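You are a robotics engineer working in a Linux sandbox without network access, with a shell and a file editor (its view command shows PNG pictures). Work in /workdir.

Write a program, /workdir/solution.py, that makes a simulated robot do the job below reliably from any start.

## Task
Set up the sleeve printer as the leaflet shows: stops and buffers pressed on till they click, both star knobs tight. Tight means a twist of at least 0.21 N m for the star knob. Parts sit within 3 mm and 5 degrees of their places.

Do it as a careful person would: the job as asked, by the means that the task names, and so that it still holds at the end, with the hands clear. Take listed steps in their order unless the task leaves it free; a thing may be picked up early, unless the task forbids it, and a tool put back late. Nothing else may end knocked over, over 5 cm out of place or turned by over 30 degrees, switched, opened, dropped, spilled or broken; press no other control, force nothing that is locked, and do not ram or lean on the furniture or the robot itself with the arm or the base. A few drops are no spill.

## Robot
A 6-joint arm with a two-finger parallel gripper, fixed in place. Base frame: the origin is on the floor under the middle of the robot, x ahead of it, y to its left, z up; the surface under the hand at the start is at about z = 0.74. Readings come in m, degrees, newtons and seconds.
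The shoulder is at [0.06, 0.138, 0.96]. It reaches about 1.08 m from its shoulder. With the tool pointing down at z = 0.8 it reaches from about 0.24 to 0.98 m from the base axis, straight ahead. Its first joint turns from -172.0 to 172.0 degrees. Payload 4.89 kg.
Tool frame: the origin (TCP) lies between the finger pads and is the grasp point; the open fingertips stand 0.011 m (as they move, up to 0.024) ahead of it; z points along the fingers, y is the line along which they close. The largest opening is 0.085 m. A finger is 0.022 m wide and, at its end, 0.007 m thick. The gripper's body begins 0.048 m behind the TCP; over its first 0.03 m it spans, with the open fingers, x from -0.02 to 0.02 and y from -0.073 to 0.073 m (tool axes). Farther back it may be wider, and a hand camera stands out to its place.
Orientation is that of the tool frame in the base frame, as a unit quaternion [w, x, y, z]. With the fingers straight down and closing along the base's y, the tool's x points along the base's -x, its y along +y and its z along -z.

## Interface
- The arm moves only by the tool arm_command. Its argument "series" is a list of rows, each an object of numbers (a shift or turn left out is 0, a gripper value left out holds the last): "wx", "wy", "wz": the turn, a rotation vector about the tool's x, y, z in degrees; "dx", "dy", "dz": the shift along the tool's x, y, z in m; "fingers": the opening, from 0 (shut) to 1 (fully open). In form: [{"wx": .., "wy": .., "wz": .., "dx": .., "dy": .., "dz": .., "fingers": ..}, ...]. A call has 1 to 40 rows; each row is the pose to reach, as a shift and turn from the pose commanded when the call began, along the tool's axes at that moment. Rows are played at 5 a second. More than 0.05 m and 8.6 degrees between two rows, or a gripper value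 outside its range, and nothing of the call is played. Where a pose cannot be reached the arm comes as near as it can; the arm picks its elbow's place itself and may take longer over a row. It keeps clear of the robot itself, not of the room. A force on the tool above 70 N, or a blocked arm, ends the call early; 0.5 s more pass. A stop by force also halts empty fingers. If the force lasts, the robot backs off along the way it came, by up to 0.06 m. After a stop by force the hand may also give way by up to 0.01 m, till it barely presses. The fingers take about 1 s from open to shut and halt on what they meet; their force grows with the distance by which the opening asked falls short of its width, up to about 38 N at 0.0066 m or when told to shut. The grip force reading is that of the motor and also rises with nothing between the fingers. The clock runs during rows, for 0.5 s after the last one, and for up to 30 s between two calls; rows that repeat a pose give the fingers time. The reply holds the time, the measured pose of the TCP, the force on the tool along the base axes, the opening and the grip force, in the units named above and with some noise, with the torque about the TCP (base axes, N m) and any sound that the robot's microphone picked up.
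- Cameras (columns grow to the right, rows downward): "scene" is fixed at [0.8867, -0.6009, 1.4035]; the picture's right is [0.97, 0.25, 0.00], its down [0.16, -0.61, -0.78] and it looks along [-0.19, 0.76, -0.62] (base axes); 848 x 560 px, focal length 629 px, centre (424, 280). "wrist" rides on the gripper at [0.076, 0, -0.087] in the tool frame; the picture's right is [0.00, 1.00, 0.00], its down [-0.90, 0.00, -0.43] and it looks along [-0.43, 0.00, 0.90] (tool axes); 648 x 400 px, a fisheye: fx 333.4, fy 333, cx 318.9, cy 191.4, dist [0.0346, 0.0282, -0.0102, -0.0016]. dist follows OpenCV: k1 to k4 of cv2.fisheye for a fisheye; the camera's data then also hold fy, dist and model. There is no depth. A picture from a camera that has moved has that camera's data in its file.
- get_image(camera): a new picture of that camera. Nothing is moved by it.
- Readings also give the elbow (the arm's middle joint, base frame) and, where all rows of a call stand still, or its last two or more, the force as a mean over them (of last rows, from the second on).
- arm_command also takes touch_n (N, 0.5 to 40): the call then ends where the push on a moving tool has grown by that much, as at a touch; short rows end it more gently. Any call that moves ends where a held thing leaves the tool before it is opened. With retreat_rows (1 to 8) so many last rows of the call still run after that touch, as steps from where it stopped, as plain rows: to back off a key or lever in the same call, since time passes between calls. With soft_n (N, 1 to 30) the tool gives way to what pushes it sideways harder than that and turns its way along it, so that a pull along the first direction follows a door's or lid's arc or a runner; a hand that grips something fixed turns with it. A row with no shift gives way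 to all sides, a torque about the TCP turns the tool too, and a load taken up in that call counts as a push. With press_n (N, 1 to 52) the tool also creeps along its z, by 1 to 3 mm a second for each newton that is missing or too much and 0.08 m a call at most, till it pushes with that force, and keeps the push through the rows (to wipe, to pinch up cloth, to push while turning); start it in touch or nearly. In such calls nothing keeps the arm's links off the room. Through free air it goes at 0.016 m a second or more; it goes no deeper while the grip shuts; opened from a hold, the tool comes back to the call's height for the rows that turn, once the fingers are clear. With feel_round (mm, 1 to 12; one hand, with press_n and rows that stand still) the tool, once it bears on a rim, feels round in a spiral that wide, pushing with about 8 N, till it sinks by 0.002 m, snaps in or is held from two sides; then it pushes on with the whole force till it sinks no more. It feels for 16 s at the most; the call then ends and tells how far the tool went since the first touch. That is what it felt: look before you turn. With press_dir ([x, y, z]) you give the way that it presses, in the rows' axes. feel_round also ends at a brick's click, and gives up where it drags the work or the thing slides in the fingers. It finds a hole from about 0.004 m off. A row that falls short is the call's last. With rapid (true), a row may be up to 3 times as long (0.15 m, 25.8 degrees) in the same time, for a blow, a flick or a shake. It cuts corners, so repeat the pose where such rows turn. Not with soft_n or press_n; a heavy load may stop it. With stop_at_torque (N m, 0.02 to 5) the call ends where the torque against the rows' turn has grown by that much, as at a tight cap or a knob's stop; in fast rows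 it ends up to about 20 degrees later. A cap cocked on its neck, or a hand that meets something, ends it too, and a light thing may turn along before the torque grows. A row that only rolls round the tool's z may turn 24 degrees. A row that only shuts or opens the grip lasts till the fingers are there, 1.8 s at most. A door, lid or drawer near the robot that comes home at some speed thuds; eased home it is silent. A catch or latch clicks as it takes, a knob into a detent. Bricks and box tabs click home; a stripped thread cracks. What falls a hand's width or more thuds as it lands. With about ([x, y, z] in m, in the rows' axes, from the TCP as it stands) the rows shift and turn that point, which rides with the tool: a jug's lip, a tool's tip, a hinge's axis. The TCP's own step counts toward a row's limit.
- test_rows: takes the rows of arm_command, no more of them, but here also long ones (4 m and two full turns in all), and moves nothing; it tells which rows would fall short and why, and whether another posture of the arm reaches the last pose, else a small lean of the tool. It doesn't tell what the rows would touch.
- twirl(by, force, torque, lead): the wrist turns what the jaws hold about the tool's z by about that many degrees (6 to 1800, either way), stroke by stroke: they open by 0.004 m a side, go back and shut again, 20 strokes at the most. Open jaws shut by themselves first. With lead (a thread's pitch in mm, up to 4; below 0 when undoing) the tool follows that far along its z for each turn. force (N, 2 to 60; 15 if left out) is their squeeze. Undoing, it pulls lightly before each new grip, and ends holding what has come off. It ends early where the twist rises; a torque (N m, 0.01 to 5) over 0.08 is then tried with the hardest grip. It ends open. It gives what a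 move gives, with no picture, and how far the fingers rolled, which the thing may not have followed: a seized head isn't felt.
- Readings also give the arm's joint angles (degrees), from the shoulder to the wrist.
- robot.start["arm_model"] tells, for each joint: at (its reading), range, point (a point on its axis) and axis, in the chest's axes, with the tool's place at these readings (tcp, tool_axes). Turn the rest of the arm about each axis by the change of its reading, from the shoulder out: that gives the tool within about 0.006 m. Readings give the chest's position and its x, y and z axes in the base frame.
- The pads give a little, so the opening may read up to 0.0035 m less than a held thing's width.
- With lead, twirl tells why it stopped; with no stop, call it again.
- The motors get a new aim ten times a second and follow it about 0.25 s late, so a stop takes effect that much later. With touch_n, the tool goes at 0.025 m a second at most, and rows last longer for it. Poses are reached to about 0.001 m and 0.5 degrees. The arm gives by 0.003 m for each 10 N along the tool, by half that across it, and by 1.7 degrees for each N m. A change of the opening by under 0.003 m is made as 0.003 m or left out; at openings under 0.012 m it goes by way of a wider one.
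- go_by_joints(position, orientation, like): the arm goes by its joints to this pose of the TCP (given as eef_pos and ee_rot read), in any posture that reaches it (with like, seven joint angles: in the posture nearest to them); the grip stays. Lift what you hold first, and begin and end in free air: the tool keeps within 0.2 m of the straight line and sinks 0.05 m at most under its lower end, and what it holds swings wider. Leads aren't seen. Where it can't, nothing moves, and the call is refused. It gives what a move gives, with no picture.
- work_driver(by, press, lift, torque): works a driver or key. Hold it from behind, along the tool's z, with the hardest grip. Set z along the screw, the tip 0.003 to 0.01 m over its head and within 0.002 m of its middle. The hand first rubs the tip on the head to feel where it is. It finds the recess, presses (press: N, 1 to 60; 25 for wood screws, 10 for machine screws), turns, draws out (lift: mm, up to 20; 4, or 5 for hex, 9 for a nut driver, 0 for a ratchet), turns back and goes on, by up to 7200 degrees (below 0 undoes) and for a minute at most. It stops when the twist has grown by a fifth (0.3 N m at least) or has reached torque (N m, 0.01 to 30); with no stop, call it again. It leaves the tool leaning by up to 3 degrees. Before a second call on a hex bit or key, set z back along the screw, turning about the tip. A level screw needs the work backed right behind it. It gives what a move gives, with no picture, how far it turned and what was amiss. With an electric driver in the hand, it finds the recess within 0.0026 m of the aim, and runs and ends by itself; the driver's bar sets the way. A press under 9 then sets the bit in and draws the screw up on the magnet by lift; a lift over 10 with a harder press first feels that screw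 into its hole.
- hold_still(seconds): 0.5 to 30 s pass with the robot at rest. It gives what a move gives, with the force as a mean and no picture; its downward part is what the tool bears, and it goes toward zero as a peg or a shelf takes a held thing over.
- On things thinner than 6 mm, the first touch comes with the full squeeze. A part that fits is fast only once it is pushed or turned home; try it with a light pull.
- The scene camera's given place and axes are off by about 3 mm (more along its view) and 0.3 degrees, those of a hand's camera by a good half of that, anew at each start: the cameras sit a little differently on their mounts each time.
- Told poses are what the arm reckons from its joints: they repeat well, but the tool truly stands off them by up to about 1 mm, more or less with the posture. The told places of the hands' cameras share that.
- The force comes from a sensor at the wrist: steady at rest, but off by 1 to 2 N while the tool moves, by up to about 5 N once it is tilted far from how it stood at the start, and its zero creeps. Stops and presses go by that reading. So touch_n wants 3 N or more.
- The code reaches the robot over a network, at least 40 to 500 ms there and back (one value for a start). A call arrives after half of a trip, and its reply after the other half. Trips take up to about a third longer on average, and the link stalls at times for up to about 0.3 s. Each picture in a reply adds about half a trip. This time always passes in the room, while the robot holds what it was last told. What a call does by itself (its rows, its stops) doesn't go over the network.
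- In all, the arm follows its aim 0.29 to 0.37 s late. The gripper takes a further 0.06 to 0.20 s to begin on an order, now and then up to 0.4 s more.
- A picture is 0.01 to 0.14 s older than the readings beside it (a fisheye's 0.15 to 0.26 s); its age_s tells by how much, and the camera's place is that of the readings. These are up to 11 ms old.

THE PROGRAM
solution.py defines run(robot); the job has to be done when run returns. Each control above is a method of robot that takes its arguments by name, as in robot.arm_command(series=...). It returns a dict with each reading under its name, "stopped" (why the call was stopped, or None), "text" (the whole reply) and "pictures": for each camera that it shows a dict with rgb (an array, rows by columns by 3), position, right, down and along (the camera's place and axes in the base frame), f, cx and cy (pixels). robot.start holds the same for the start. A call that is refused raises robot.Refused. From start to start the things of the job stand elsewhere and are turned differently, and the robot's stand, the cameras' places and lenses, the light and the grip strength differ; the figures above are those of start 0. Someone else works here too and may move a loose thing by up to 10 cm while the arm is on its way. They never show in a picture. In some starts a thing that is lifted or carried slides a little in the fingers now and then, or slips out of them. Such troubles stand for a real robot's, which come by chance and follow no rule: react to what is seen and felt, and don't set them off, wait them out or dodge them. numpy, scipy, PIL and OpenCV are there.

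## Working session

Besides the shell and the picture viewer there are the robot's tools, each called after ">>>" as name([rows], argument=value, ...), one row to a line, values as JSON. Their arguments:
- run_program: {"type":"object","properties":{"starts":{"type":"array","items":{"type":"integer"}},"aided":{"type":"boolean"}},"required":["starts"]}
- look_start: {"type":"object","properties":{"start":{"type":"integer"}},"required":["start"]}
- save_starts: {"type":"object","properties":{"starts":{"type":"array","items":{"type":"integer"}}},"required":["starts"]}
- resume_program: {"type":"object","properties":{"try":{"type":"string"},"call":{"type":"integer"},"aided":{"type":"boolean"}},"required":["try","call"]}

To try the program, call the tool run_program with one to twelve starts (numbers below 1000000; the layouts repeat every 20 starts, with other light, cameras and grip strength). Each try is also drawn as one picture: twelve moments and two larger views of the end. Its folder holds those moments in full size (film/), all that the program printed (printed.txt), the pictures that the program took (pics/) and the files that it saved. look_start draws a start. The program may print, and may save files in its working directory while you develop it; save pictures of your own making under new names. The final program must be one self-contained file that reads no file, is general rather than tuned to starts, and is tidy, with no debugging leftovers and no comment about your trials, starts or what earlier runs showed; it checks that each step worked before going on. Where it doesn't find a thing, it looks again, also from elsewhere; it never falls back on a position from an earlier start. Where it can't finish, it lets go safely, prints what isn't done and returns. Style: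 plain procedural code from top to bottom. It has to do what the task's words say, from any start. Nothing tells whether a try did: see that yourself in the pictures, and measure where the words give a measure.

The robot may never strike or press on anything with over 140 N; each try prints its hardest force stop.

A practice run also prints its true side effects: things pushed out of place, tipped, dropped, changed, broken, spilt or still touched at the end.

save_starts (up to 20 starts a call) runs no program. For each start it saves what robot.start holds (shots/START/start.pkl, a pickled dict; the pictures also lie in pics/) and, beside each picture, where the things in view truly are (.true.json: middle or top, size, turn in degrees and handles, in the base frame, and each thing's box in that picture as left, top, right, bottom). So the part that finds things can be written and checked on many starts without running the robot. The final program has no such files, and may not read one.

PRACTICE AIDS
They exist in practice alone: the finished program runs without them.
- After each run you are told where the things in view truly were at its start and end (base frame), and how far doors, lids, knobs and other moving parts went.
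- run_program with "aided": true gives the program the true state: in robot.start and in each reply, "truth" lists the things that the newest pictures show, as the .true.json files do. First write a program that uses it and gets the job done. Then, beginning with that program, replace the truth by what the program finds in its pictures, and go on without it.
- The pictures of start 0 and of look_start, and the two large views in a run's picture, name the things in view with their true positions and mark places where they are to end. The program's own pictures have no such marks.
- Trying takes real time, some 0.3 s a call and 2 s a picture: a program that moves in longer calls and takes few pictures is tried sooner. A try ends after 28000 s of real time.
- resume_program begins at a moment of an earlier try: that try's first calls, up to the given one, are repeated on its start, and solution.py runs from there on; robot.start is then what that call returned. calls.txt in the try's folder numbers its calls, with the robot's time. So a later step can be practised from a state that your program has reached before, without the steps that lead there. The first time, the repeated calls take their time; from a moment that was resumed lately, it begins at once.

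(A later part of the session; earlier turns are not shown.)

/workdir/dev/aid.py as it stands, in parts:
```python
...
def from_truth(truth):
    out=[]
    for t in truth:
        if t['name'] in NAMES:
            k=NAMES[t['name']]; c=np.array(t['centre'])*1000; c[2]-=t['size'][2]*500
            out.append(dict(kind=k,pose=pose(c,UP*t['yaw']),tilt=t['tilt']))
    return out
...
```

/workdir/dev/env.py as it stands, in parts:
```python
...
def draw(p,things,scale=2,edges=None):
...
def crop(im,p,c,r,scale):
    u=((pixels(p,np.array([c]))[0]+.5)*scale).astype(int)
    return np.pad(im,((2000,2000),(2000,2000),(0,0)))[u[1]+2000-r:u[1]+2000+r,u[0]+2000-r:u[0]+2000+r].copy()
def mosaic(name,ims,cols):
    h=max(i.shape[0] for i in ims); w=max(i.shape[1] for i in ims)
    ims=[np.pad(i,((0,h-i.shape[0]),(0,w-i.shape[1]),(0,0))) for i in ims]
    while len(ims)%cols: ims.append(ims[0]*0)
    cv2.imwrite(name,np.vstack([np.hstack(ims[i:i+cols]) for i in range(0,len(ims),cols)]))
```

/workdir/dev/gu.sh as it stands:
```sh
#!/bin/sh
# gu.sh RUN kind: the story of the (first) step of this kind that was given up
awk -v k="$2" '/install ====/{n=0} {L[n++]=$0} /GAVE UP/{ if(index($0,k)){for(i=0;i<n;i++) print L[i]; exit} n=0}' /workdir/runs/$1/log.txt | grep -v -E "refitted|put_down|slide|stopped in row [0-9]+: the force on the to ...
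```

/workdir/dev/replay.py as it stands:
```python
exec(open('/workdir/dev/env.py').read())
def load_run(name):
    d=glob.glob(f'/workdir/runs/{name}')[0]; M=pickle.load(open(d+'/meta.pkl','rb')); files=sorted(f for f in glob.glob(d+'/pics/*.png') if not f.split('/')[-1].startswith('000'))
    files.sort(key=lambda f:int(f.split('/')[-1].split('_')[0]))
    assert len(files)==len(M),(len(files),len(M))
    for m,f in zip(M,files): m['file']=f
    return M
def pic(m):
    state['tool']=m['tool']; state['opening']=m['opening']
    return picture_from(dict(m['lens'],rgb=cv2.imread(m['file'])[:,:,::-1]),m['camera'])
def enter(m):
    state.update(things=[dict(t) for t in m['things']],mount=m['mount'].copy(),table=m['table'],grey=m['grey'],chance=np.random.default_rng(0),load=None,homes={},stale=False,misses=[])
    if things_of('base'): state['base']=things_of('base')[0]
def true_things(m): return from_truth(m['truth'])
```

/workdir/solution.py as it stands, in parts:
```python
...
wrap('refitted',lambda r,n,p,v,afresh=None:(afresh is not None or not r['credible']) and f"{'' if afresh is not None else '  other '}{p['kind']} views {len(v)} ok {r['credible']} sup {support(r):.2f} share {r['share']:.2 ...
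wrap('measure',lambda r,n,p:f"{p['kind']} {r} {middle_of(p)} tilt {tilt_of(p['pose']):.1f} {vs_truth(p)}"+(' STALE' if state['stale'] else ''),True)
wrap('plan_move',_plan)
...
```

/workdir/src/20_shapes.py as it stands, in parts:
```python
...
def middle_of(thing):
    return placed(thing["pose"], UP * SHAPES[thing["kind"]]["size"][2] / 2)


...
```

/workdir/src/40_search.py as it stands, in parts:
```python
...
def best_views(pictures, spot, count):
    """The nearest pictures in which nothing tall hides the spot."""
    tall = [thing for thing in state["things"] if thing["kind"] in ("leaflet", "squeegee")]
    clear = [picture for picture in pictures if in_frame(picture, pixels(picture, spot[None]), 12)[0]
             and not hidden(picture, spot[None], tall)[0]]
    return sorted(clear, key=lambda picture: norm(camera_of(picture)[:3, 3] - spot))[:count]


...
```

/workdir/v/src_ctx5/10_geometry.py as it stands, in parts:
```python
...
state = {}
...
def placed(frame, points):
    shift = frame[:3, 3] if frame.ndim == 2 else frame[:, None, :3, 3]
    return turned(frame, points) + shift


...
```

>>> run_program(starts=[73,74,75,76,77,78,79,80,81,82,83,84], aided=true)

```text
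start 73: the program ran to its end; ended at 3030 s after 1140 calls; force stops 0; side effects: none; picture: runs/020_start73/film.png
truly, at the start (base frame, m): printer base middle [0.605, 0.216, 0.765], turned -45.0 degrees; printing bed middle [0.435, 0.383, 0.755], turned 45.0 degrees; orange screen middle [0.314, 0.576, 0.757], turned 157.0 degrees; clamp plate middle [0.793, 0.022, 0.75], turned 48.0 degrees; clamp plate middle [0.849, -0.021, 0.75], turned -26.0 degrees; small squeegee middle [0.887, 0.11, 0.788], turned -45.0 degrees; blank sleeve pack middle [0.948, -0.038, 0.756], turned -142.0 degrees; register stop middle [0.661, -0.04, 0.755], turned -166.0 degrees; register stop middle [0.784, -0.035, 0.755], turned -134.0 degrees; register stop middle [0.728, -0.079, 0.755], turned 69.0 degrees; rubber buffer middle [0.965, 0.074, 0.756], turned -108.0 degrees; rubber buffer middle [0.82, -0.059, 0.756], turned 126.0 degrees; star knob middle [0.817, 0.081, 0.758], turned 135.0 degrees; star knob middle [0.905, 0.033, 0.758], turned 23.0 degrees
truly, at the end (base frame, m): printer base middle [0.605, 0.216, 0.765], turned -45.0 degrees; orange screen middle [0.632, 0.243, 0.798], turned -45.0 degrees; clamp plate middle [0.612, 0.35, 0.814], turned -45.0 degrees; clamp plate middle [0.739, 0.223, 0.814], turned -45.0 degrees; small squeegee middle [0.869, 0.18, 0.77], turned 45.0 degrees; blank sleeve pack middle [0.502, 0.186, 0.777], turned 135.0 degrees; rubber buffer middle [0.676, 0.11, 0.777], turned -104.0 degrees; rubber buffer middle [0.499, 0.287, 0.777], turned -143.0 degrees; star knob middle [0.612, 0.35, 0.83], turned 54.0 degrees; star knob middle [0.739, 0.223, 0.83], turned -65.0 degrees; press parts board middle [0.841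, -0.014, 0.754], turned -45.0 degrees; hinge plate middle [0.685, 0.295, 0.787], turned to -0.0 degrees (shut 0.0, open 100.0); printer leaflet middle [0.862, 0.433, 0.873], turned -53.0 degrees
truly, parts that move: hinge plate turns from 0 (shut) to 100 (open) degrees: -0 at the start, -0 to -0 on the way, -0 at the end
gave up the squeegee would not go on
The printer is set up.

start 74: the program ran to its end; ended at 3410 s after 1317 calls; force stops 0; side effects: sp squeegee on the floor; picture: runs/020_start74/film.png
truly, at the start (base frame, m): printer base middle [0.675, 0.216, 0.765], turned -45.0 degrees; printing bed middle [0.498, 0.393, 0.755], turned 51.0 degrees; orange screen middle [0.38, 0.558, 0.757], turned 21.0 degrees; clamp plate middle [0.87, 0.028, 0.75], turned 119.0 degrees; clamp plate middle [0.882, -0.061, 0.75], turned 47.0 degrees; small squeegee middle [0.958, 0.11, 0.788], turned -45.0 degrees; blank sleeve pack middle [0.938, -0.176, 0.755], turned 83.0 degrees; register stop middle [0.746, -0.063, 0.755], turned 40.0 degrees; register stop middle [0.846, -0.034, 0.755], turned 145.0 degrees; register stop middle [0.972, -0.012, 0.755], turned 141.0 degrees; rubber buffer middle [1.04, 0.05, 0.756], turned -106.0 degrees; rubber buffer middle [0.832, -0.121, 0.756], turned 172.0 degrees; star knob middle [0.874, 0.115, 0.758], turned 72.0 degrees; star knob middle [0.8, -0.05, 0.758], turned 141.0 degrees; screen board middle [0.426, 0.451, 0.743], turned -39.0 degrees; hinge plate middle [0.755, 0.296, 0.787], turned to -0.0 degrees (shut 0.0, open 100.0)
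truly, at the end (base frame, m): printer base middle [0.675, 0.216, 0.765], turned -45.0 degrees; orange screen middle [0.702, 0.243, 0.798], turned -45.0 degrees; clamp plate middle [0.682, 0.35, 0.814], turned 135.0 degrees; clamp plate middle [0.81, 0.223, 0.814], turned -45.0 degrees; small squeegee middle [0.819, 0.005, 0.008], turned 168.0 degrees; blank sleeve pack middle [0.573, 0.186, 0.777], turned 135.0 degrees; star knob middle [0.683, 0.35, 0.83], turned -65.0 degrees; star knob middle [0.81, 0.223, 0.83], turned 174.0 degrees; press parts board middle [0.912, -0.014, 0.754], turned -45.0 degrees
truly, parts that move: hinge plate turns from 0 (shut) to 100 (open) degrees: -0 at the start, -0 to -0 on the way, -0 at the end
CRASH  = locate(kind, seat)
  File "solution.py", line 1445, in locate
    if missing(kind) and measure(fallen, 1.35):
                         ~~~~~~~^^^^^^^^^^^^^^
  File "solution.py", line 1538, in g
    s=after(r,DEV['n']-n0,*a,**k)
TypeError: <lambda>() takes 3 positional arguments but 4 were given

start 75: the program ran to its end; ended at 2078 s after 799 calls; force stops 0; side effects: none; picture: runs/020_start75/film.png
truly, at the start (base frame, m): printer base middle [0.642, 0.24, 0.765], turned 45.0 degrees; printing bed middle [0.487, 0.458, 0.755], turned 54.0 degrees; orange screen middle [0.341, 0.584, 0.757], turned -146.0 degrees; clamp plate middle [0.869, 0.121, 0.75], turned 102.0 degrees; clamp plate middle [0.865, 0.016, 0.75], turned -45.0 degrees; small squeegee middle [0.923, 0.145, 0.788], turned -45.0 degrees; blank sleeve pack middle [0.891, -0.133, 0.756], turned -174.0 degrees; register stop middle [0.75, 0.03, 0.755], turned -36.0 degrees; register stop middle [0.781, -0.063, 0.755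], turned 109.0 degrees; register stop middle [0.837, -0.011, 0.755], turned 114.0 degrees; rubber buffer middle [0.707, 0.041, 0.753], turned 54.0 degrees; rubber buffer middle [0.743, -0.042, 0.756], turned 137.0 degrees; star knob middle [1.006, 0.004, 0.758], turned 107.0 degrees; star knob middle [0.776, -0.005, 0.758], turned -47.0 degrees
truly, at the end (base frame, m): printer base middle [0.642, 0.24, 0.765], turned 45.0 degrees; orange screen middle [0.615, 0.267, 0.798], turned 45.0 degrees; clamp plate middle [0.843, 0.13, 0.758], turned 88.0 degrees; clamp plate middle [0.865, 0.016, 0.75], turned -45.0 degrees; small squeegee middle [0.923, 0.145, 0.788], turned -45.0 degrees; blank sleeve pack middle [0.891, -0.133, 0.756], turned -174.0 degrees; rubber buffer middle [0.57, 0.135, 0.777], turned 70.0 degrees; rubber buffer middle [0.748, 0.311, 0.777], turned 166.0 degrees; star knob middle [1.006, 0.004, 0.758], turned 107.0 degrees; star knob middle [0.776, -0.005, 0.758], turned -47.0 degrees; hinge plate middle [0.563, 0.321, 0.787], turned to -0.0 degrees (shut 0.0, open 100.0); screen board middle [0.412, 0.512, 0.743], turned -36.0 degrees; press parts board middle [0.877, 0.021, 0.754], turned -45.0 degrees
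truly, parts that move: hinge plate turns from 0 (shut) to 100 (open) degrees: -0 at the start, -0 to -0 on the way, -0 at the end
CRASH  = locate(kind, seat)
  File "solution.py", line 1445, in locate
    if missing(kind) and measure(fallen, 1.35):
                         ~~~~~~~^^^^^^^^^^^^^^
  File "solution.py", line 1538, in g
    s=after(r,DEV['n']-n0,*a,**k)
TypeError: <lambda>() takes 3 positional arguments but 4 were given

start 76: the program ran to its end; ended at 3333 s after 1201 calls; force stops 0; side effects: sp squeegee on the floor; picture: runs/020_start76/film.png
truly, at the start (base frame, m): printer base middle [0.605, 0.216, 0.765], turned -45.0 degrees; printing bed middle [0.449, 0.395, 0.755], turned 47.0 degrees; orange screen middle [0.327, 0.579, 0.757], turned -74.0 degrees; clamp plate middle [0.703, -0.1, 0.75], turned -150.0 degrees; clamp plate middle [0.847, -0.051, 0.75], turned -42.0 degrees; small squeegee middle [0.887, 0.11, 0.788], turned -45.0 degrees; blank sleeve pack middle [0.867, -0.124, 0.756], turned 49.0 degrees; register stop middle [0.666, -0.024, 0.755], turned 69.0 degrees; register stop middle [0.79, -0.067, 0.755], turned 72.0 degrees; register stop middle [0.783, -0.112, 0.755], turned 138.0 degrees; rubber buffer middle [0.769, 0.016, 0.756], turned -175.0 degrees; rubber buffer middle [0.839, 0.054, 0.756], turned -45.0 degrees; star knob middle [0.793, 0.082, 0.758], turned 176.0 degrees; star knob middle [0.87, 0.028, 0.758], turned 135.0 degrees; press parts board middle [0.841, -0.014, 0.754], turned -45.0 degrees; hinge plate middle [0.684, 0.296, 0.787], turned to -0.0 degrees (shut 0.0, open 100.0)
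truly, at the end (base frame, m): printer base middle [0.605, 0.216, 0.765], turned -45.0 degrees; printing bed middle [0.632, 0.243, 0.776], turned 135.0 degrees; orange screen middle [0.631, 0.243, 0.798], turned -45.0 degrees; clamp plate middle [0.612, 0.35, 0.814], turned -45.0 degrees; clamp plate middle [0.739, 0.223, 0.814], turned -45.0 degrees; small squeegee middle [0.363, -0.171, 0.008], turned -62.0 degrees; blank sleeve pack middle [0.501, 0.186, 0.777], turned -45.0 degrees; register stop middle [0.654, 0.166, 0.777], turned -115.0 degrees; register stop middle [0.555, 0.265, 0.777], turned -151.0 degrees; rubber buffer middle [0.499, 0.287, 0.777], turned 140.0 degrees; rubber buffer middle [0.676, 0.11, 0.777], turned -54.0 degrees; star knob middle [0.612, 0.35, 0.83], turned -125.0 degrees; star knob middle [0.739, 0.223, 0.83], turned 114.0 degrees; press parts board middle [0.841, -0.014, 0.754], turned -45.0 degrees
truly, parts that move: hinge plate turns from 0 (shut) to 100 (open) degrees: -0 at the start, -0 to -0 on the way, -0 at the end
CRASH  = locate(kind, seat)
  File "solution.py", line 1445, in locate
    if missing(kind) and measure(fallen, 1.35):
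                         ~~~~~~~^^^^^^^^^^^^^^
  File "solution.py", line 1538, in g
    s=after(r,DEV['n']-n0,*a,**k)
TypeError: <lambda>() takes 3 positional arguments but 4 were given

start 77: the program ran to its end; ended at 4342 s after 1726 calls; force stops 0; side effects: none; picture: runs/020_start77/film.png
truly, at the start (base frame, m): printer base middle [0.463, 0.145, 0.765], turned -45.0 degrees; printing bed middle [0.293, 0.306, 0.755], turned 42.0 degrees; orange screen middle [0.114, 0.453, 0.757], turned 164.0 degrees; clamp plate middle [0.618, -0.042, 0.75], turned 74.0 degrees; clamp plate middle [0.712, -0.139, 0.75], turned -12.0 degrees; small squeegee middle [0.756, 0.02, 0.788], turned -46.0 degrees; blank sleeve pack middle [0.757, -0.18, 0.756], turned 44.0 degrees; register stop middle [0.553, -0.122, 0.755], turned 134.0 degrees; register stop middle [0.66, -0.19, 0.755], turned 2.0 degrees; register stop middle [0.68, -0.102, 0.755], turned 47.0 degrees; rubber buffer middle [0.556, -0.057, 0.749], turned 60.0 degrees; rubber buffer middle [0.64, -0.157, 0.756], turned -67.0 degrees; star knob middle [0.662, 0.012, 0.758], turned -38.0 degrees; star knob middle [0.726, -0.049, 0.758], turned -180.0 degrees; hinge plate middle [0.543, 0.225, 0.787], turned to -0.0 degrees (shut 0.0, open 100.0); printer leaflet middle [0.644, 0.44, 0.873], turned -50.0 degrees
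truly, at the end (base frame, m): printer base middle [0.463, 0.145, 0.765], turned -45.0 degrees; orange screen middle [0.49, 0.172, 0.798], turned -45.0 degrees; clamp plate middle [0.471, 0.279, 0.814], turned 135.0 degrees; clamp plate middle [0.597, 0.152, 0.814], turned -45.0 degrees; small squeegee middle [0.481, -0.006, 0.809], turned -45.0 degrees; blank sleeve pack middle [0.459, 0.068, 0.788], turned -45.0 degrees; rubber buffer middle [0.357, 0.216, 0.777], turned -26.0 degrees; star knob middle [0.598, 0.152, 0.83], turned -64.0 degrees; star knob middle [0.47, 0.28, 0.83], turned 176.0 degrees; press parts board middle [0.709, -0.103, 0.754], turned -46.0 degrees
truly, parts that move: hinge plate turns from 0 (shut) to 100 (open) degrees: -0 at the start, -0 to -0 on the way, -0 at the end
gave up no loose pack was found
The printer is set up.

start 78: the program ran to its end; ended at 790 s after 340 calls; force stops 0; side effects: sp stop0 on the floor; picture: runs/020_start78/film.png
truly, at the start (base frame, m): printer base middle [0.569, 0.18, 0.765], turned -45.0 degrees; printing bed middle [0.396, 0.386, 0.755], turned 44.0 degrees; orange screen middle [0.352, 0.545, 0.757], turned -125.0 degrees; clamp plate middle [0.738, 0.002, 0.75], turned -45.0 degrees; clamp plate middle [0.832, -0.057, 0.75], turned 62.0 degrees; small squeegee middle [0.852, 0.074, 0.788], turned -45.0 degrees; blank sleeve pack middle [0.945, -0.091, 0.755], turned 42.0 degrees; register stop middle [0.615, -0.074, 0.755], turned -145.0 degrees; register stop middle [0.688, -0.108, 0.755], turned 135.0 degrees; register stop middle [0.775, -0.054, 0.755], turned -72.0 degrees; rubber buffer middle [0.689, -0.032, 0.756], turned 135.0 degrees; rubber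 buffer middle [0.783, -0.095, 0.756], turned 31.0 degrees; star knob middle [0.677, -0.152, 0.752], turned 127.0 degrees; star knob middle [0.719, -0.071, 0.758], turned -50.0 degrees
truly, at the end (base frame, m): printer base middle [0.569, 0.18, 0.765], turned -45.0 degrees; printing bed middle [0.596, 0.207, 0.776], turned -45.0 degrees; orange screen middle [0.352, 0.545, 0.757], turned -125.0 degrees; clamp plate middle [0.738, 0.002, 0.75], turned -45.0 degrees; clamp plate middle [0.832, -0.057, 0.75], turned 62.0 degrees; small squeegee middle [0.852, 0.074, 0.788], turned -45.0 degrees; blank sleeve pack middle [0.945, -0.091, 0.755], turned 42.0 degrees; register stop middle [0.066, -1.117, 0.009], turned 158.0 degrees; register stop middle [0.76, -0.174, 0.755], turned 133.0 degrees; register stop middle [0.496, 0.307, 0.777], turned -91.0 degrees; rubber buffer middle [0.689, -0.032, 0.756], turned 135.0 degrees; rubber buffer middle [0.783, -0.095, 0.756], turned 31.0 degrees; star knob middle [0.677, -0.152, 0.752], turned 127.0 degrees; star knob middle [0.719, -0.071, 0.758], turned -50.0 degrees; hinge plate middle [0.649, 0.26, 0.787], turned to -0.0 degrees (shut 0.0, open 100.0); screen board middle [0.331, 0.452, 0.743], turned -46.0 degrees
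truly, parts that move: hinge plate turns from 0 (shut) to 100 (open) degrees: -0 at the start, -0 to -0 on the way, -0 at the end
CRASH  = locate(kind, seat)
  File "solution.py", line 1445, in locate
    if missing(kind) and measure(fallen, 1.35):
                         ~~~~~~~^^^^^^^^^^^^^^
  File "solution.py", line 1538, in g
    s=after(r,DEV['n']-n0,*a,**k)
TypeError: <lambda>() takes 3 positional arguments but 4 were given

start 79: the program ran to its end; ended at 2387 s after 870 calls; force stops 0; side effects: sp buffer0 on the floor; picture: runs/020_start79/film.png
truly, at the start (base frame, m): printer base middle [0.64, 0.039, 0.765], turned -45.0 degrees; printing bed middle [0.485, 0.208, 0.755], turned -133.0 degrees; orange screen middle [0.375, 0.321, 0.757], turned 48.0 degrees; clamp plate middle [0.786, -0.12, 0.75], turned 172.0 degrees; clamp plate middle [0.829, -0.17, 0.75], turned 85.0 degrees; small squeegee middle [0.923, -0.067, 0.788], turned -45.0 degrees; blank sleeve pack middle [0.925, -0.267, 0.756], turned 45.0 degrees; register stop middle [0.799, -0.313, 0.755], turned -171.0 degrees; register stop middle [0.759, -0.25, 0.755], turned 135.0 degrees; register stop middle [0.847, -0.273, 0.755], turned 19.0 degrees; rubber buffer middle [0.673, -0.231, 0.75], turned 162.0 degrees; rubber buffer middle [0.923, -0.191, 0.756], turned 160.0 degrees; star knob middle [0.996, -0.105, 0.758], turned 44.0 degrees; star knob middle [0.799, -0.226, 0.758], turned 42.0 degrees
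truly, at the end (base frame, m): printer base middle [0.64, 0.039, 0.765], turned -45.0 degrees; printing bed middle [0.667, 0.066, 0.776], turned -45.0 degrees; orange screen middle [0.666, 0.066, 0.798], turned -45.0 degrees; clamp plate middle [0.647, 0.174, 0.814], turned 157.0 degrees; clamp plate middle [0.829, -0.17, 0.75], turned 85.0 degrees; small squeegee middle [0.923, -0.067, 0.788], turned -45.0 degrees; blank sleeve pack middle [0.925, -0.267, 0.756], turned 45.0 degrees; rubber buffer middle [0.534, 0.11, 0.777], turned 99.0 degrees; star knob middle [0.996, -0.105, 0.758], turned 44.0 degrees; star knob middle [0.799, -0.226, 0.758], turned 42.0 degrees; hinge plate middle [0.72, 0.119, 0.787], turned to -0.0 degrees (shut 0.0, open 100.0); printer leaflet middle [0.833, 0.309, 0.873], turned -38.0 degrees; screen board middle [0.409, 0.29, 0.743], turned -42.0 degrees
truly, parts that move: hinge plate turns from 0 (shut) to 100 (open) degrees: -0 at the start, -0 to -0 on the way, -0 at the end
gave up no loose buffer was found
CRASH  = locate(kind, seat)
  File "solution.py", line 1445, in locate
    if missing(kind) and measure(fallen, 1.35):
                         ~~~~~~~^^^^^^^^^^^^^^
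  File "solution.py", line 1538, in g
    s=after(r,DEV['n']-n0,*a,**k)
TypeError: <lambda>() takes 3 positional arguments but 4 were given

start 80: the program ran to its end; ended at 3897 s after 1293 calls; force stops 0; side effects: sp squeegee on the floor; picture: runs/020_start80/film.png
truly, at the start (base frame, m): printer base middle [0.605, 0.216, 0.765], turned -45.0 degrees; printing bed middle [0.452, 0.429, 0.755], turned 52.0 degrees; orange screen middle [0.297, 0.562, 0.757], turned 46.0 degrees; clamp plate middle [0.977, 0.045, 0.75], turned -168.0 degrees; clamp plate middle [0.781, -0.099, 0.75], turned -75.0 degrees; small squeegee middle [0.887, 0.11, 0.788], turned -45.0 degrees; blank sleeve pack middle [0.914, -0.115, 0.756], turned -132.0 degrees; register stop middle [0.752, -0.157, 0.749], turned -117.0 degrees; register stop middle [0.88, -0.019, 0.755], turned -20.0 degrees; register stop middle [0.926, 0.014, 0.755], turned -175.0 degrees; rubber buffer middle [0.632, -0.057, 0.749], turned 141.0 degrees; rubber buffer middle [0.839, -0.035, 0.756], turned 159.0 degrees; star knob middle [0.817, 0.058, 0.758], turned -170.0 degrees; star knob middle [0.87, 0.028, 0.758], turned 135.0 degrees; press parts board middle [0.841, -0.014, 0.754], turned -45.0 degrees; hinge plate middle [0.684, 0.296, 0.787], turned to -0.0 degrees (shut 0.0, open 100.0)
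truly, at the end (base frame, m): printer base middle [0.605, 0.216, 0.765], turned -45.0 degrees; orange screen middle [0.633, 0.242, 0.798], turned -45.0 degrees; clamp plate middle [0.611, 0.35, 0.814], turned 134.0 degrees; clamp plate middle [0.739, 0.223, 0.814], turned -45.0 degrees; small squeegee middle [0.561, -0.821, 0.008], turned 11.0 degrees; blank sleeve pack middle [0.502, 0.186, 0.777], turned 135.0 degrees; star knob middle [0.739, 0.223, 0.83], turned 172.0 degrees; star knob middle [0.612, 0.35, 0.83], turned 175.0 degrees; hinge plate middle [0.684, 0.295, 0.787], turned to -0.0 degrees (shut 0.0, open 100.0); press parts board middle [0.841, -0.014, 0.754], turned -45.0 degrees
truly, parts that move: hinge plate turns from 0 (shut) to 100 (open) degrees: -0 at the start, -0 to 0.1 on the way, -0 at the end
CRASH  = locate(kind, seat)
  File "solution.py", line 1445, in locate
    if missing(kind) and measure(fallen, 1.35):
                         ~~~~~~~^^^^^^^^^^^^^^
  File "solution.py", line 1538, in g
    s=after(r,DEV['n']-n0,*a,**k)
TypeError: <lambda>() takes 3 positional arguments but 4 were given

start 81: the program ran to its end; ended at 1652 s after 626 calls; force stops 0; side effects: none; picture: runs/020_start81/film.png
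truly, at the start (base frame, m): printer base middle [0.675, 0.145, 0.765], turned -45.0 degrees; printing bed middle [0.512, 0.343, 0.755], turned 47.0 degrees; orange screen middle [0.36, 0.424, 0.757], turned 47.0 degrees; clamp plate middle [0.814, -0.039, 0.75], turned -25.0 degrees; clamp plate middle [0.847, -0.091, 0.75], turned -160.0 degrees; small squeegee middle [0.958, 0.039, 0.788], turned -45.0 degrees; blank sleeve pack middle [0.96, -0.161, 0.756], turned 45.0 degrees; register stop middle [1.036, -0.028, 0.755], turned -11.0 degrees; register stop middle [0.814, -0.151, 0.755], turned -99.0 degrees; register stop middle [0.839, -0.2, 0.755], turned -159.0 degrees; rubber buffer middle [0.748, -0.154, 0.75], turned 38.0 degrees; rubber buffer middle [0.87, -0.158, 0.756], turned 161.0 degrees; star knob middle [0.859, 0.001, 0.758], turned -149.0 degrees; star knob middle [0.924, -0.03, 0.758], turned -64.0 degrees
truly, at the end (base frame, m): printer base middle [0.675, 0.145, 0.765], turned -45.0 degrees; orange screen middle [0.702, 0.172, 0.798], turned -45.0 degrees; clamp plate middle [0.844, 0.036, 0.752], turned -148.0 degrees; clamp plate middle [0.847, -0.091, 0.75], turned -160.0 degrees; small squeegee middle [0.958, 0.039, 0.788], turned -45.0 degrees; blank sleeve pack middle [0.96, -0.161, 0.756], turned 45.0 degrees; rubber buffer middle [0.57, 0.216, 0.777], turned -45.0 degrees; rubber buffer middle [0.746, 0.039, 0.777], turned 174.0 degrees; star knob middle [0.859, 0.001, 0.758], turned -149.0 degrees; star knob middle [0.924, -0.03, 0.758], turned -64.0 degrees; hinge plate middle [0.755, 0.225, 0.787], turned to -0.0 degrees (shut 0.0, open 100.0); printer leaflet middle [0.881, 0.411, 0.873], turned -38.0 degrees; screen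 board middle [0.444, 0.406, 0.743], turned -43.0 degrees
truly, parts that move: hinge plate turns from 0 (shut) to 100 (open) degrees: -0 at the start, -0 to -0 on the way, -0 at the end
CRASH  = locate(kind, seat)
  File "solution.py", line 1445, in locate
    if missing(kind) and measure(fallen, 1.35):
                         ~~~~~~~^^^^^^^^^^^^^^
  File "solution.py", line 1538, in g
    s=after(r,DEV['n']-n0,*a,**k)
TypeError: <lambda>() takes 3 positional arguments but 4 were given

start 82: the program ran to its end; ended at 2208 s after 911 calls; force stops 0; side effects: none; picture: runs/020_start82/film.png
truly, at the start (base frame, m): printer base middle [0.64, 0.039, 0.765], turned -45.0 degrees; printing bed middle [0.457, 0.244, 0.755], turned 33.0 degrees; orange screen middle [0.336, 0.396, 0.757], turned -136.0 degrees; clamp plate middle [0.816, -0.152, 0.75], turned -43.0 degrees; clamp plate middle [0.874, -0.207, 0.75], turned -43.0 degrees; small squeegee middle [0.928, -0.077, 0.788], turned -43.0 degrees; blank sleeve pack middle [1.008, -0.244, 0.756], turned 18.0 degrees; register stop middle [0.744, -0.236, 0.755], turned -32.0 degrees; register stop middle [0.945, -0.162, 0.755], turned -46.0 degrees; register stop middle [0.798, -0.297, 0.755], turned 127.0 degrees; rubber buffer middle [0.796, -0.187, 0.756], turned -176.0 degrees; rubber buffer middle [0.842, -0.275, 0.756], turned 107.0 degrees; star knob middle [0.855, -0.119, 0.758], turned 92.0 degrees; star knob middle [0.891, -0.156, 0.758], turned 143.0 degrees; hinge plate middle [0.72, 0.119, 0.787], turned to -0.0 degrees (shut 0.0, open 100.0); screen board middle [0.395, 0.277, 0.743], turned -48.0 degrees
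truly, at the end (base frame, m): printer base middle [0.64, 0.039, 0.765], turned -45.0 degrees; orange screen middle [0.667, 0.066, 0.798], turned -45.0 degrees; clamp plate middle [0.647, 0.174, 0.814], turned -35.0 degrees; clamp plate middle [0.874, -0.207, 0.75], turned -43.0 degrees; small squeegee middle [0.928, -0.077, 0.788], turned -43.0 degrees; blank sleeve pack middle [1.008, -0.244, 0.756], turned 18.0 degrees; rubber buffer middle [0.711, -0.067, 0.777], turned -126.0 degrees; rubber buffer middle [0.534, 0.11, 0.777], turned 58.0 degrees; star knob middle [0.855, -0.119, 0.758], turned 92.0 degrees; star knob middle [0.891, -0.156, 0.758], turned 143.0 degrees; hinge plate middle [0.72, 0.119, 0.787], turned to -0.0 degrees (shut 0.0, open 100.0); printer leaflet middle [0.909, 0.263, 0.873], turned -32.0 degrees; screen board middle [0.395, 0.277, 0.743], turned -48.0 degrees
truly, parts that move: hinge plate turns from 0 (shut) to 100 (open) degrees: -0 at the start, -0 to -0 on the way, -0 at the end
CRASH  = locate(kind, seat)
  File "solution.py", line 1445, in locate
    if missing(kind) and measure(fallen, 1.35):
                         ~~~~~~~^^^^^^^^^^^^^^
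  File "solution.py", line 1538, in g
    s=after(r,DEV['n']-n0,*a,**k)
TypeError: <lambda>() takes 3 positional arguments but 4 were given

start 83: the program ran to its end; ended at 3177 s after 1262 calls; force stops 0; side effects: none; picture: runs/020_start83/film.png
truly, at the start (base frame, m): printer base middle [0.569, 0.11, 0.765], turned -45.0 degrees; printing bed middle [0.428, 0.311, 0.755], turned 49.0 degrees; orange screen middle [0.245, 0.416, 0.757], turned 84.0 degrees; clamp plate middle [0.733, -0.084, 0.75], turned -47.0 degrees; clamp plate middle [0.788, -0.142, 0.75], turned -47.0 degrees; small squeegee middle [0.85, -0.015, 0.788], turned -47.0 degrees; blank sleeve pack middle [0.833, -0.253, 0.756], turned -143.0 degrees; register stop middle [0.651, -0.116, 0.755], turned -74.0 degrees; register stop middle [0.712, -0.17, 0.755], turned -93.0 degrees; register stop middle [0.794, -0.096, 0.755], turned 119.0 degrees; rubber buffer middle [0.945, -0.091, 0.756], turned -180.0 degrees; rubber buffer middle [0.838, -0.164, 0.756], turned 136.0 degrees; star knob middle [0.773, -0.022, 0.758], turned -160.0 degrees; star knob middle [0.882, -0.089, 0.758], turned -154.0 degrees; screen board middle [0.359, 0.371, 0.743], turned -41.0 degrees; hinge plate middle [0.649, 0.189, 0.787], turned to -0.0 degrees (shut 0.0, open 100.0)
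truly, at the end (base frame, m): printer base middle [0.569, 0.11, 0.765], turned -45.0 degrees; printing bed middle [0.596, 0.136, 0.776], turned 135.0 degrees; orange screen middle [0.597, 0.136, 0.798], turned -45.0 degrees; clamp plate middle [0.577, 0.245, 0.814], turned -45.0 degrees; clamp plate middle [0.704, 0.117, 0.814], turned -45.0 degrees; small squeegee middle [1.004, -0.113, 0.753], turned 157.0 degrees; blank sleeve pack middle [0.466, 0.08, 0.777], turned 135.0 degrees; rubber buffer middle [0.64, 0.004, 0.777], turned 177.0 degrees; star knob middle [0.577, 0.244, 0.83], turned 114.0 degrees; star knob middle [0.704, 0.117, 0.83], turned -66.0 degrees; press parts board middle [0.8, -0.138, 0.754], turned -47.0 degrees
truly, parts that move: hinge plate turns from 0 (shut) to 100 (open) degrees: -0 at the start, -0 to -0 on the way, -0 at the end
gave up the squeegee would not go on
The printer is set up.

start 84: the program ran to its end; ended at 3623 s after 1336 calls; force stops 0; side effects: none; picture: runs/020_start84/film.png
truly, at the start (base frame, m): printer base middle [0.675, 0.145, 0.765], turned -45.0 degrees; printing bed middle [0.535, 0.336, 0.755], turned 47.0 degrees; orange screen middle [0.385, 0.508, 0.757], turned 106.0 degrees; clamp plate middle [0.885, 0.045, 0.75], turned 119.0 degrees; clamp plate middle [0.922, -0.099, 0.75], turned -82.0 degrees; small squeegee middle [0.958, 0.039, 0.788], turned -45.0 degrees; blank sleeve pack middle [0.96, -0.161, 0.756], turned 45.0 degrees; register stop middle [1.018, -0.016, 0.755], turned -30.0 degrees; register stop middle [0.839, -0.187, 0.755], turned -16.0 degrees; register stop middle [0.865, -0.143, 0.755], turned 12.0 degrees; rubber buffer middle [0.775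, -0.18, 0.75], turned -126.0 degrees; rubber buffer middle [0.815, -0.117, 0.756], turned 48.0 degrees; star knob middle [0.751, -0.117, 0.758], turned 35.0 degrees; star knob middle [0.924, -0.012, 0.758], turned -70.0 degrees
truly, at the end (base frame, m): printer base middle [0.675, 0.145, 0.765], turned -45.0 degrees; orange screen middle [0.702, 0.172, 0.798], turned -45.0 degrees; clamp plate middle [0.683, 0.279, 0.814], turned 135.0 degrees; clamp plate middle [0.81, 0.152, 0.814], turned -45.0 degrees; small squeegee middle [0.695, -0.007, 0.809], turned -45.0 degrees; blank sleeve pack middle [0.572, 0.116, 0.777], turned -45.0 degrees; rubber buffer middle [0.57, 0.216, 0.777], turned 164.0 degrees; rubber buffer middle [0.746, 0.039, 0.777], turned 67.0 degrees; star knob middle [0.683, 0.28, 0.83], turned -4.0 degrees; star knob middle [0.81, 0.152, 0.83], turned -5.0 degrees; press parts board middle [0.912, -0.085, 0.754], turned -45.0 degrees; hinge plate middle [0.755, 0.225, 0.787], turned to -0.0 degrees (shut 0.0, open 100.0)
truly, parts that move: hinge plate turns from 0 (shut) to 100 (open) degrees: -0 at the start, -0 to 0.1 on the way, -0 at the end
The printer is set up.
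```

```bash
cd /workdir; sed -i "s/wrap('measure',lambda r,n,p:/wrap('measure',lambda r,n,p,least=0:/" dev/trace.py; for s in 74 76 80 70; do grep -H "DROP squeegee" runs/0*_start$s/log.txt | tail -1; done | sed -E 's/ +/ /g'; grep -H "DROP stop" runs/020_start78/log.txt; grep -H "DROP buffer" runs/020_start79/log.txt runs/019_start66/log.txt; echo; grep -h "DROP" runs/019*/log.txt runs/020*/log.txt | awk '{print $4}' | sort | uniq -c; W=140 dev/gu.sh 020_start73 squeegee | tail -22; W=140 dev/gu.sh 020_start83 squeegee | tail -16
```

```text
runs/020_start74/log.txt:1246 3118 DROP squeegee 2 16 18 [ 343.6 -124.1 177.8][ 6.6 175.1 36.1]
runs/020_start76/log.txt:1130 3028 DROP squeegee 2 8 11 [120.8 -94.7 191.7][ -0.3 180. 0.7]
runs/020_start80/log.txt:1224 3584 DROP squeegee 2 6 11 [119.3 -93.3 191.5][ 0.1 179.9 0.3]
runs/019_start70/log.txt:1431 3661 DROP squeegee 2 8 11 [130.3 -94.6 190.1][ -0.6 179.8 0.6]
runs/020_start78/log.txt: 144   336    DROP stop 2 1 18 [ 153.9 -119.7  145.5][  13.1 -178.4   -0.9]
runs/020_start79/log.txt: 358   950    DROP buffer 2 2 17 [ 115.2 -126.2  145.9][-79.8 161.2  -0.1]
runs/019_start66/log.txt: 467  1294    DROP buffer 1 3 7 [ 249.8 -182.1  142.9][-105.   -98.9  -42.3]

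     20 bed
     21 buffer
     16 knob
     16 pack
     20 plate
     21 screen
     24 squeegee
     22 stop
949 insert False [154.2 218.7 89. ][ 0.2 0.1 -0.2] 
959 measure squeegee False [887.1 109.4 786.9] tilt 0.2 err [ 29.1 -95.6 22.9] yaw -83.2 tilt 0.2/90 
992 survey missing [] 
1000 measure squeegee True [858.5 203.4 762.7] tilt 87.8 err [ 0.5 -1.6 -1.3] yaw -0.0 tilt 87.8/90 
1000 plan_move tip [10.3 4. 39. ] w 78 open 85.3 lean 26/45 roll -34/10 to [288.6 -87.2 50.4] 
1009 pick True w 77.9 F [0.5, 0.5, -1.7] off [-0.6 0. -0.3][-0. 0.4 0. ] first 0.38 
1011 {} z 0.8908 F [0.0, 0.5, -0.8] w 0.0851 heard: thud
1011 DROP squeegee 2 2 18 [199.2 148.7 151.9][-100.1 132.9 29.6]
1013 travel FAILED goal [770.6 -19.2 820.3][ -35.2 -131.5 -14.5] at [850.7 179.8 890.6][-40.2 155.8 20.5] 
1024 measure squeegee False [766.1 -16.6 789.6] tilt 90.0 err [-102.9 -196.6 19.6] yaw 15.0 tilt 90.0/126 
1059 survey missing [] (7s)
1067 measure squeegee True [868.8 179.9 769.5] tilt 126.8 err [-0.2 -0.1 -0.5] yaw -0.5 tilt 126.8/126 
1075 measure squeegee True [868.9 179.9 769.7] tilt 126.9 err [-0.1 -0.1 -0.3] yaw -0.6 tilt 126.9/126 
1083 measure squeegee True [868.8 179.9 769.5] tilt 126.8 err [-0.2 -0.1 -0.5] yaw -0.7 tilt 126.8/126 
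1091 measure squeegee True [868.8 179.7 769.5] tilt 126.9 err [-0.2 -0.3 -0.5] yaw -0.7 tilt 126.9/126 
1099 measure squeegee True [868.7 179.8 769.2] tilt 126.7 err [-0.3 -0.2 -0.8] yaw -0.7 tilt 126.7/126 
1107 measure squeegee True [868.9 180. 769.6] tilt 126.7 err [-0.1 -0. -0.4] yaw -0.6 tilt 126.7/126 
1115 measure squeegee True [869. 179.9 769.5] tilt 127.0 err [ 0. -0.1 -0.5] yaw -0.6 tilt 127.0/126 
1123 measure squeegee True [869. 179.9 769.2] tilt 126.7 err [-0. -0.1 -0.8] yaw -0.5 tilt 126.7/126 
1131 measure squeegee True [868.8 180. 769.4] tilt 126.7 err [-0.2 0. -0.6] yaw -0.7 tilt 126.7/126 
1139 measure squeegee True [868.8 179.9 769.8] tilt 126.8 err [-0.2 -0.1 -0.2] yaw -0.6 tilt 126.8/126 
1139 GAVE UP the squeegee would not go on
1083 DROP squeegee 0 4 6 [286.8 110.1 191.4][ 2.6 179.8 -0.3]
1085 travel FAILED goal [850. -15.6 853. ][ 71.5 165.1 -0.4] at [849.6 -16. 931.6][ 71.4 165.1 -0.4] 
1096 measure squeegee False [850.1 -15.8 787.4] tilt 0.2 err [-153.9 97.2 34.4] yaw -23.8 tilt 0.2/83 
1129 survey missing [] 
1142 measure squeegee True [1004. -113.4 753.7] tilt 82.1 err [ 0. -0.4 0.7] yaw -0.1 tilt 82.1/83 
1153 measure squeegee True [1004.1 -113.1 753.6] tilt 82.0 err [ 0.1 -0.1 0.6] yaw -0.1 tilt 82.0/83 
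1166 measure squeegee True [1004. -113.3 754. ] tilt 81.9 err [ 0. -0.3 1. ] yaw -0.0 tilt 81.9/83 
1177 measure squeegee True [1003.8 -113.4 753.8] tilt 81.9 err [-0.2 -0.4 0.8] yaw -0.1 tilt 81.9/83 
1190 measure squeegee True [1004.1 -113.3 753.5] tilt 82.0 err [ 0.1 -0.3 0.5] yaw -0.2 tilt 82.0/83 
1201 measure squeegee True [1003.9 -113.4 753.5] tilt 81.9 err [-0.1 -0.4 0.5] yaw -0.1 tilt 81.9/83 
1214 measure squeegee True [1004. -113.4 753.4] tilt 82.0 err [ 0. -0.4 0.4] yaw -0.1 tilt 82.0/83 
1225 measure squeegee True [1004.1 -113.5 753.6] tilt 82.1 err [ 0.1 -0.5 0.6] yaw -0.2 tilt 82.1/83 
1238 measure squeegee True [1004.1 -113.2 753.6] tilt 81.9 err [ 0.1 -0.2 0.6] yaw -0.1 tilt 81.9/83 
1249 measure squeegee True [1004.3 -113.4 753.6] tilt 81.9 err [ 0.3 -0.4 0.6] yaw -0.1 tilt 81.9/83 
1262 measure squeegee True [1004.3 -113.5 753.4] tilt 82.1 err [ 0.3 -0.5 0.4] yaw -0.2 tilt 82.1/83 
1262 GAVE UP the squeegee would not go on
```

```bash
cd /workdir; cat > dev/t20.py <<'E'
exec(open('/workdir/dev/replay.py').read())
ims=[]
for r,kind,a,b,rad in [('020_start73','squeegee',1060,1075,130),('020_start83','squeegee',1130,1153,130),('020_start75','plate',760,799,70),('020_start81','plate',585,626,70),('020_start77','pack',1400,1600,190)]:
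    M=load_run(r); Q=[m for m in M if a<=m['n']<=b and m['camera']=='wrist']
    TT=[t for m in Q for t in from_truth(m['truth']) if t['kind']==kind]; T=max(TT[::-1],key=lambda t:t['tilt']); c=middle_of(T)
    enter(Q[-1]); print(r,placed(inv(state['base']['pose']),c).round(),T['tilt']); state['things']=[]; P=[pic(m) for m in Q]; P=best_views(P,c,6)
    for p in P[:2]:
        s=300/2/rad; ims.append(crop(draw(p,[],s),p,c,150,s))
mosaic('v/a.png',ims,4)
E
python3 dev/t20.py
```

```text
020_start73 [212. 162.  31.] 126
020_start83 [464. 151.  13.] 83
020_start75 [  66. -220.   18.] 90
020_start81 [197.  41.  13.] 90
020_start77 [ 52. -57.  48.] 35
```

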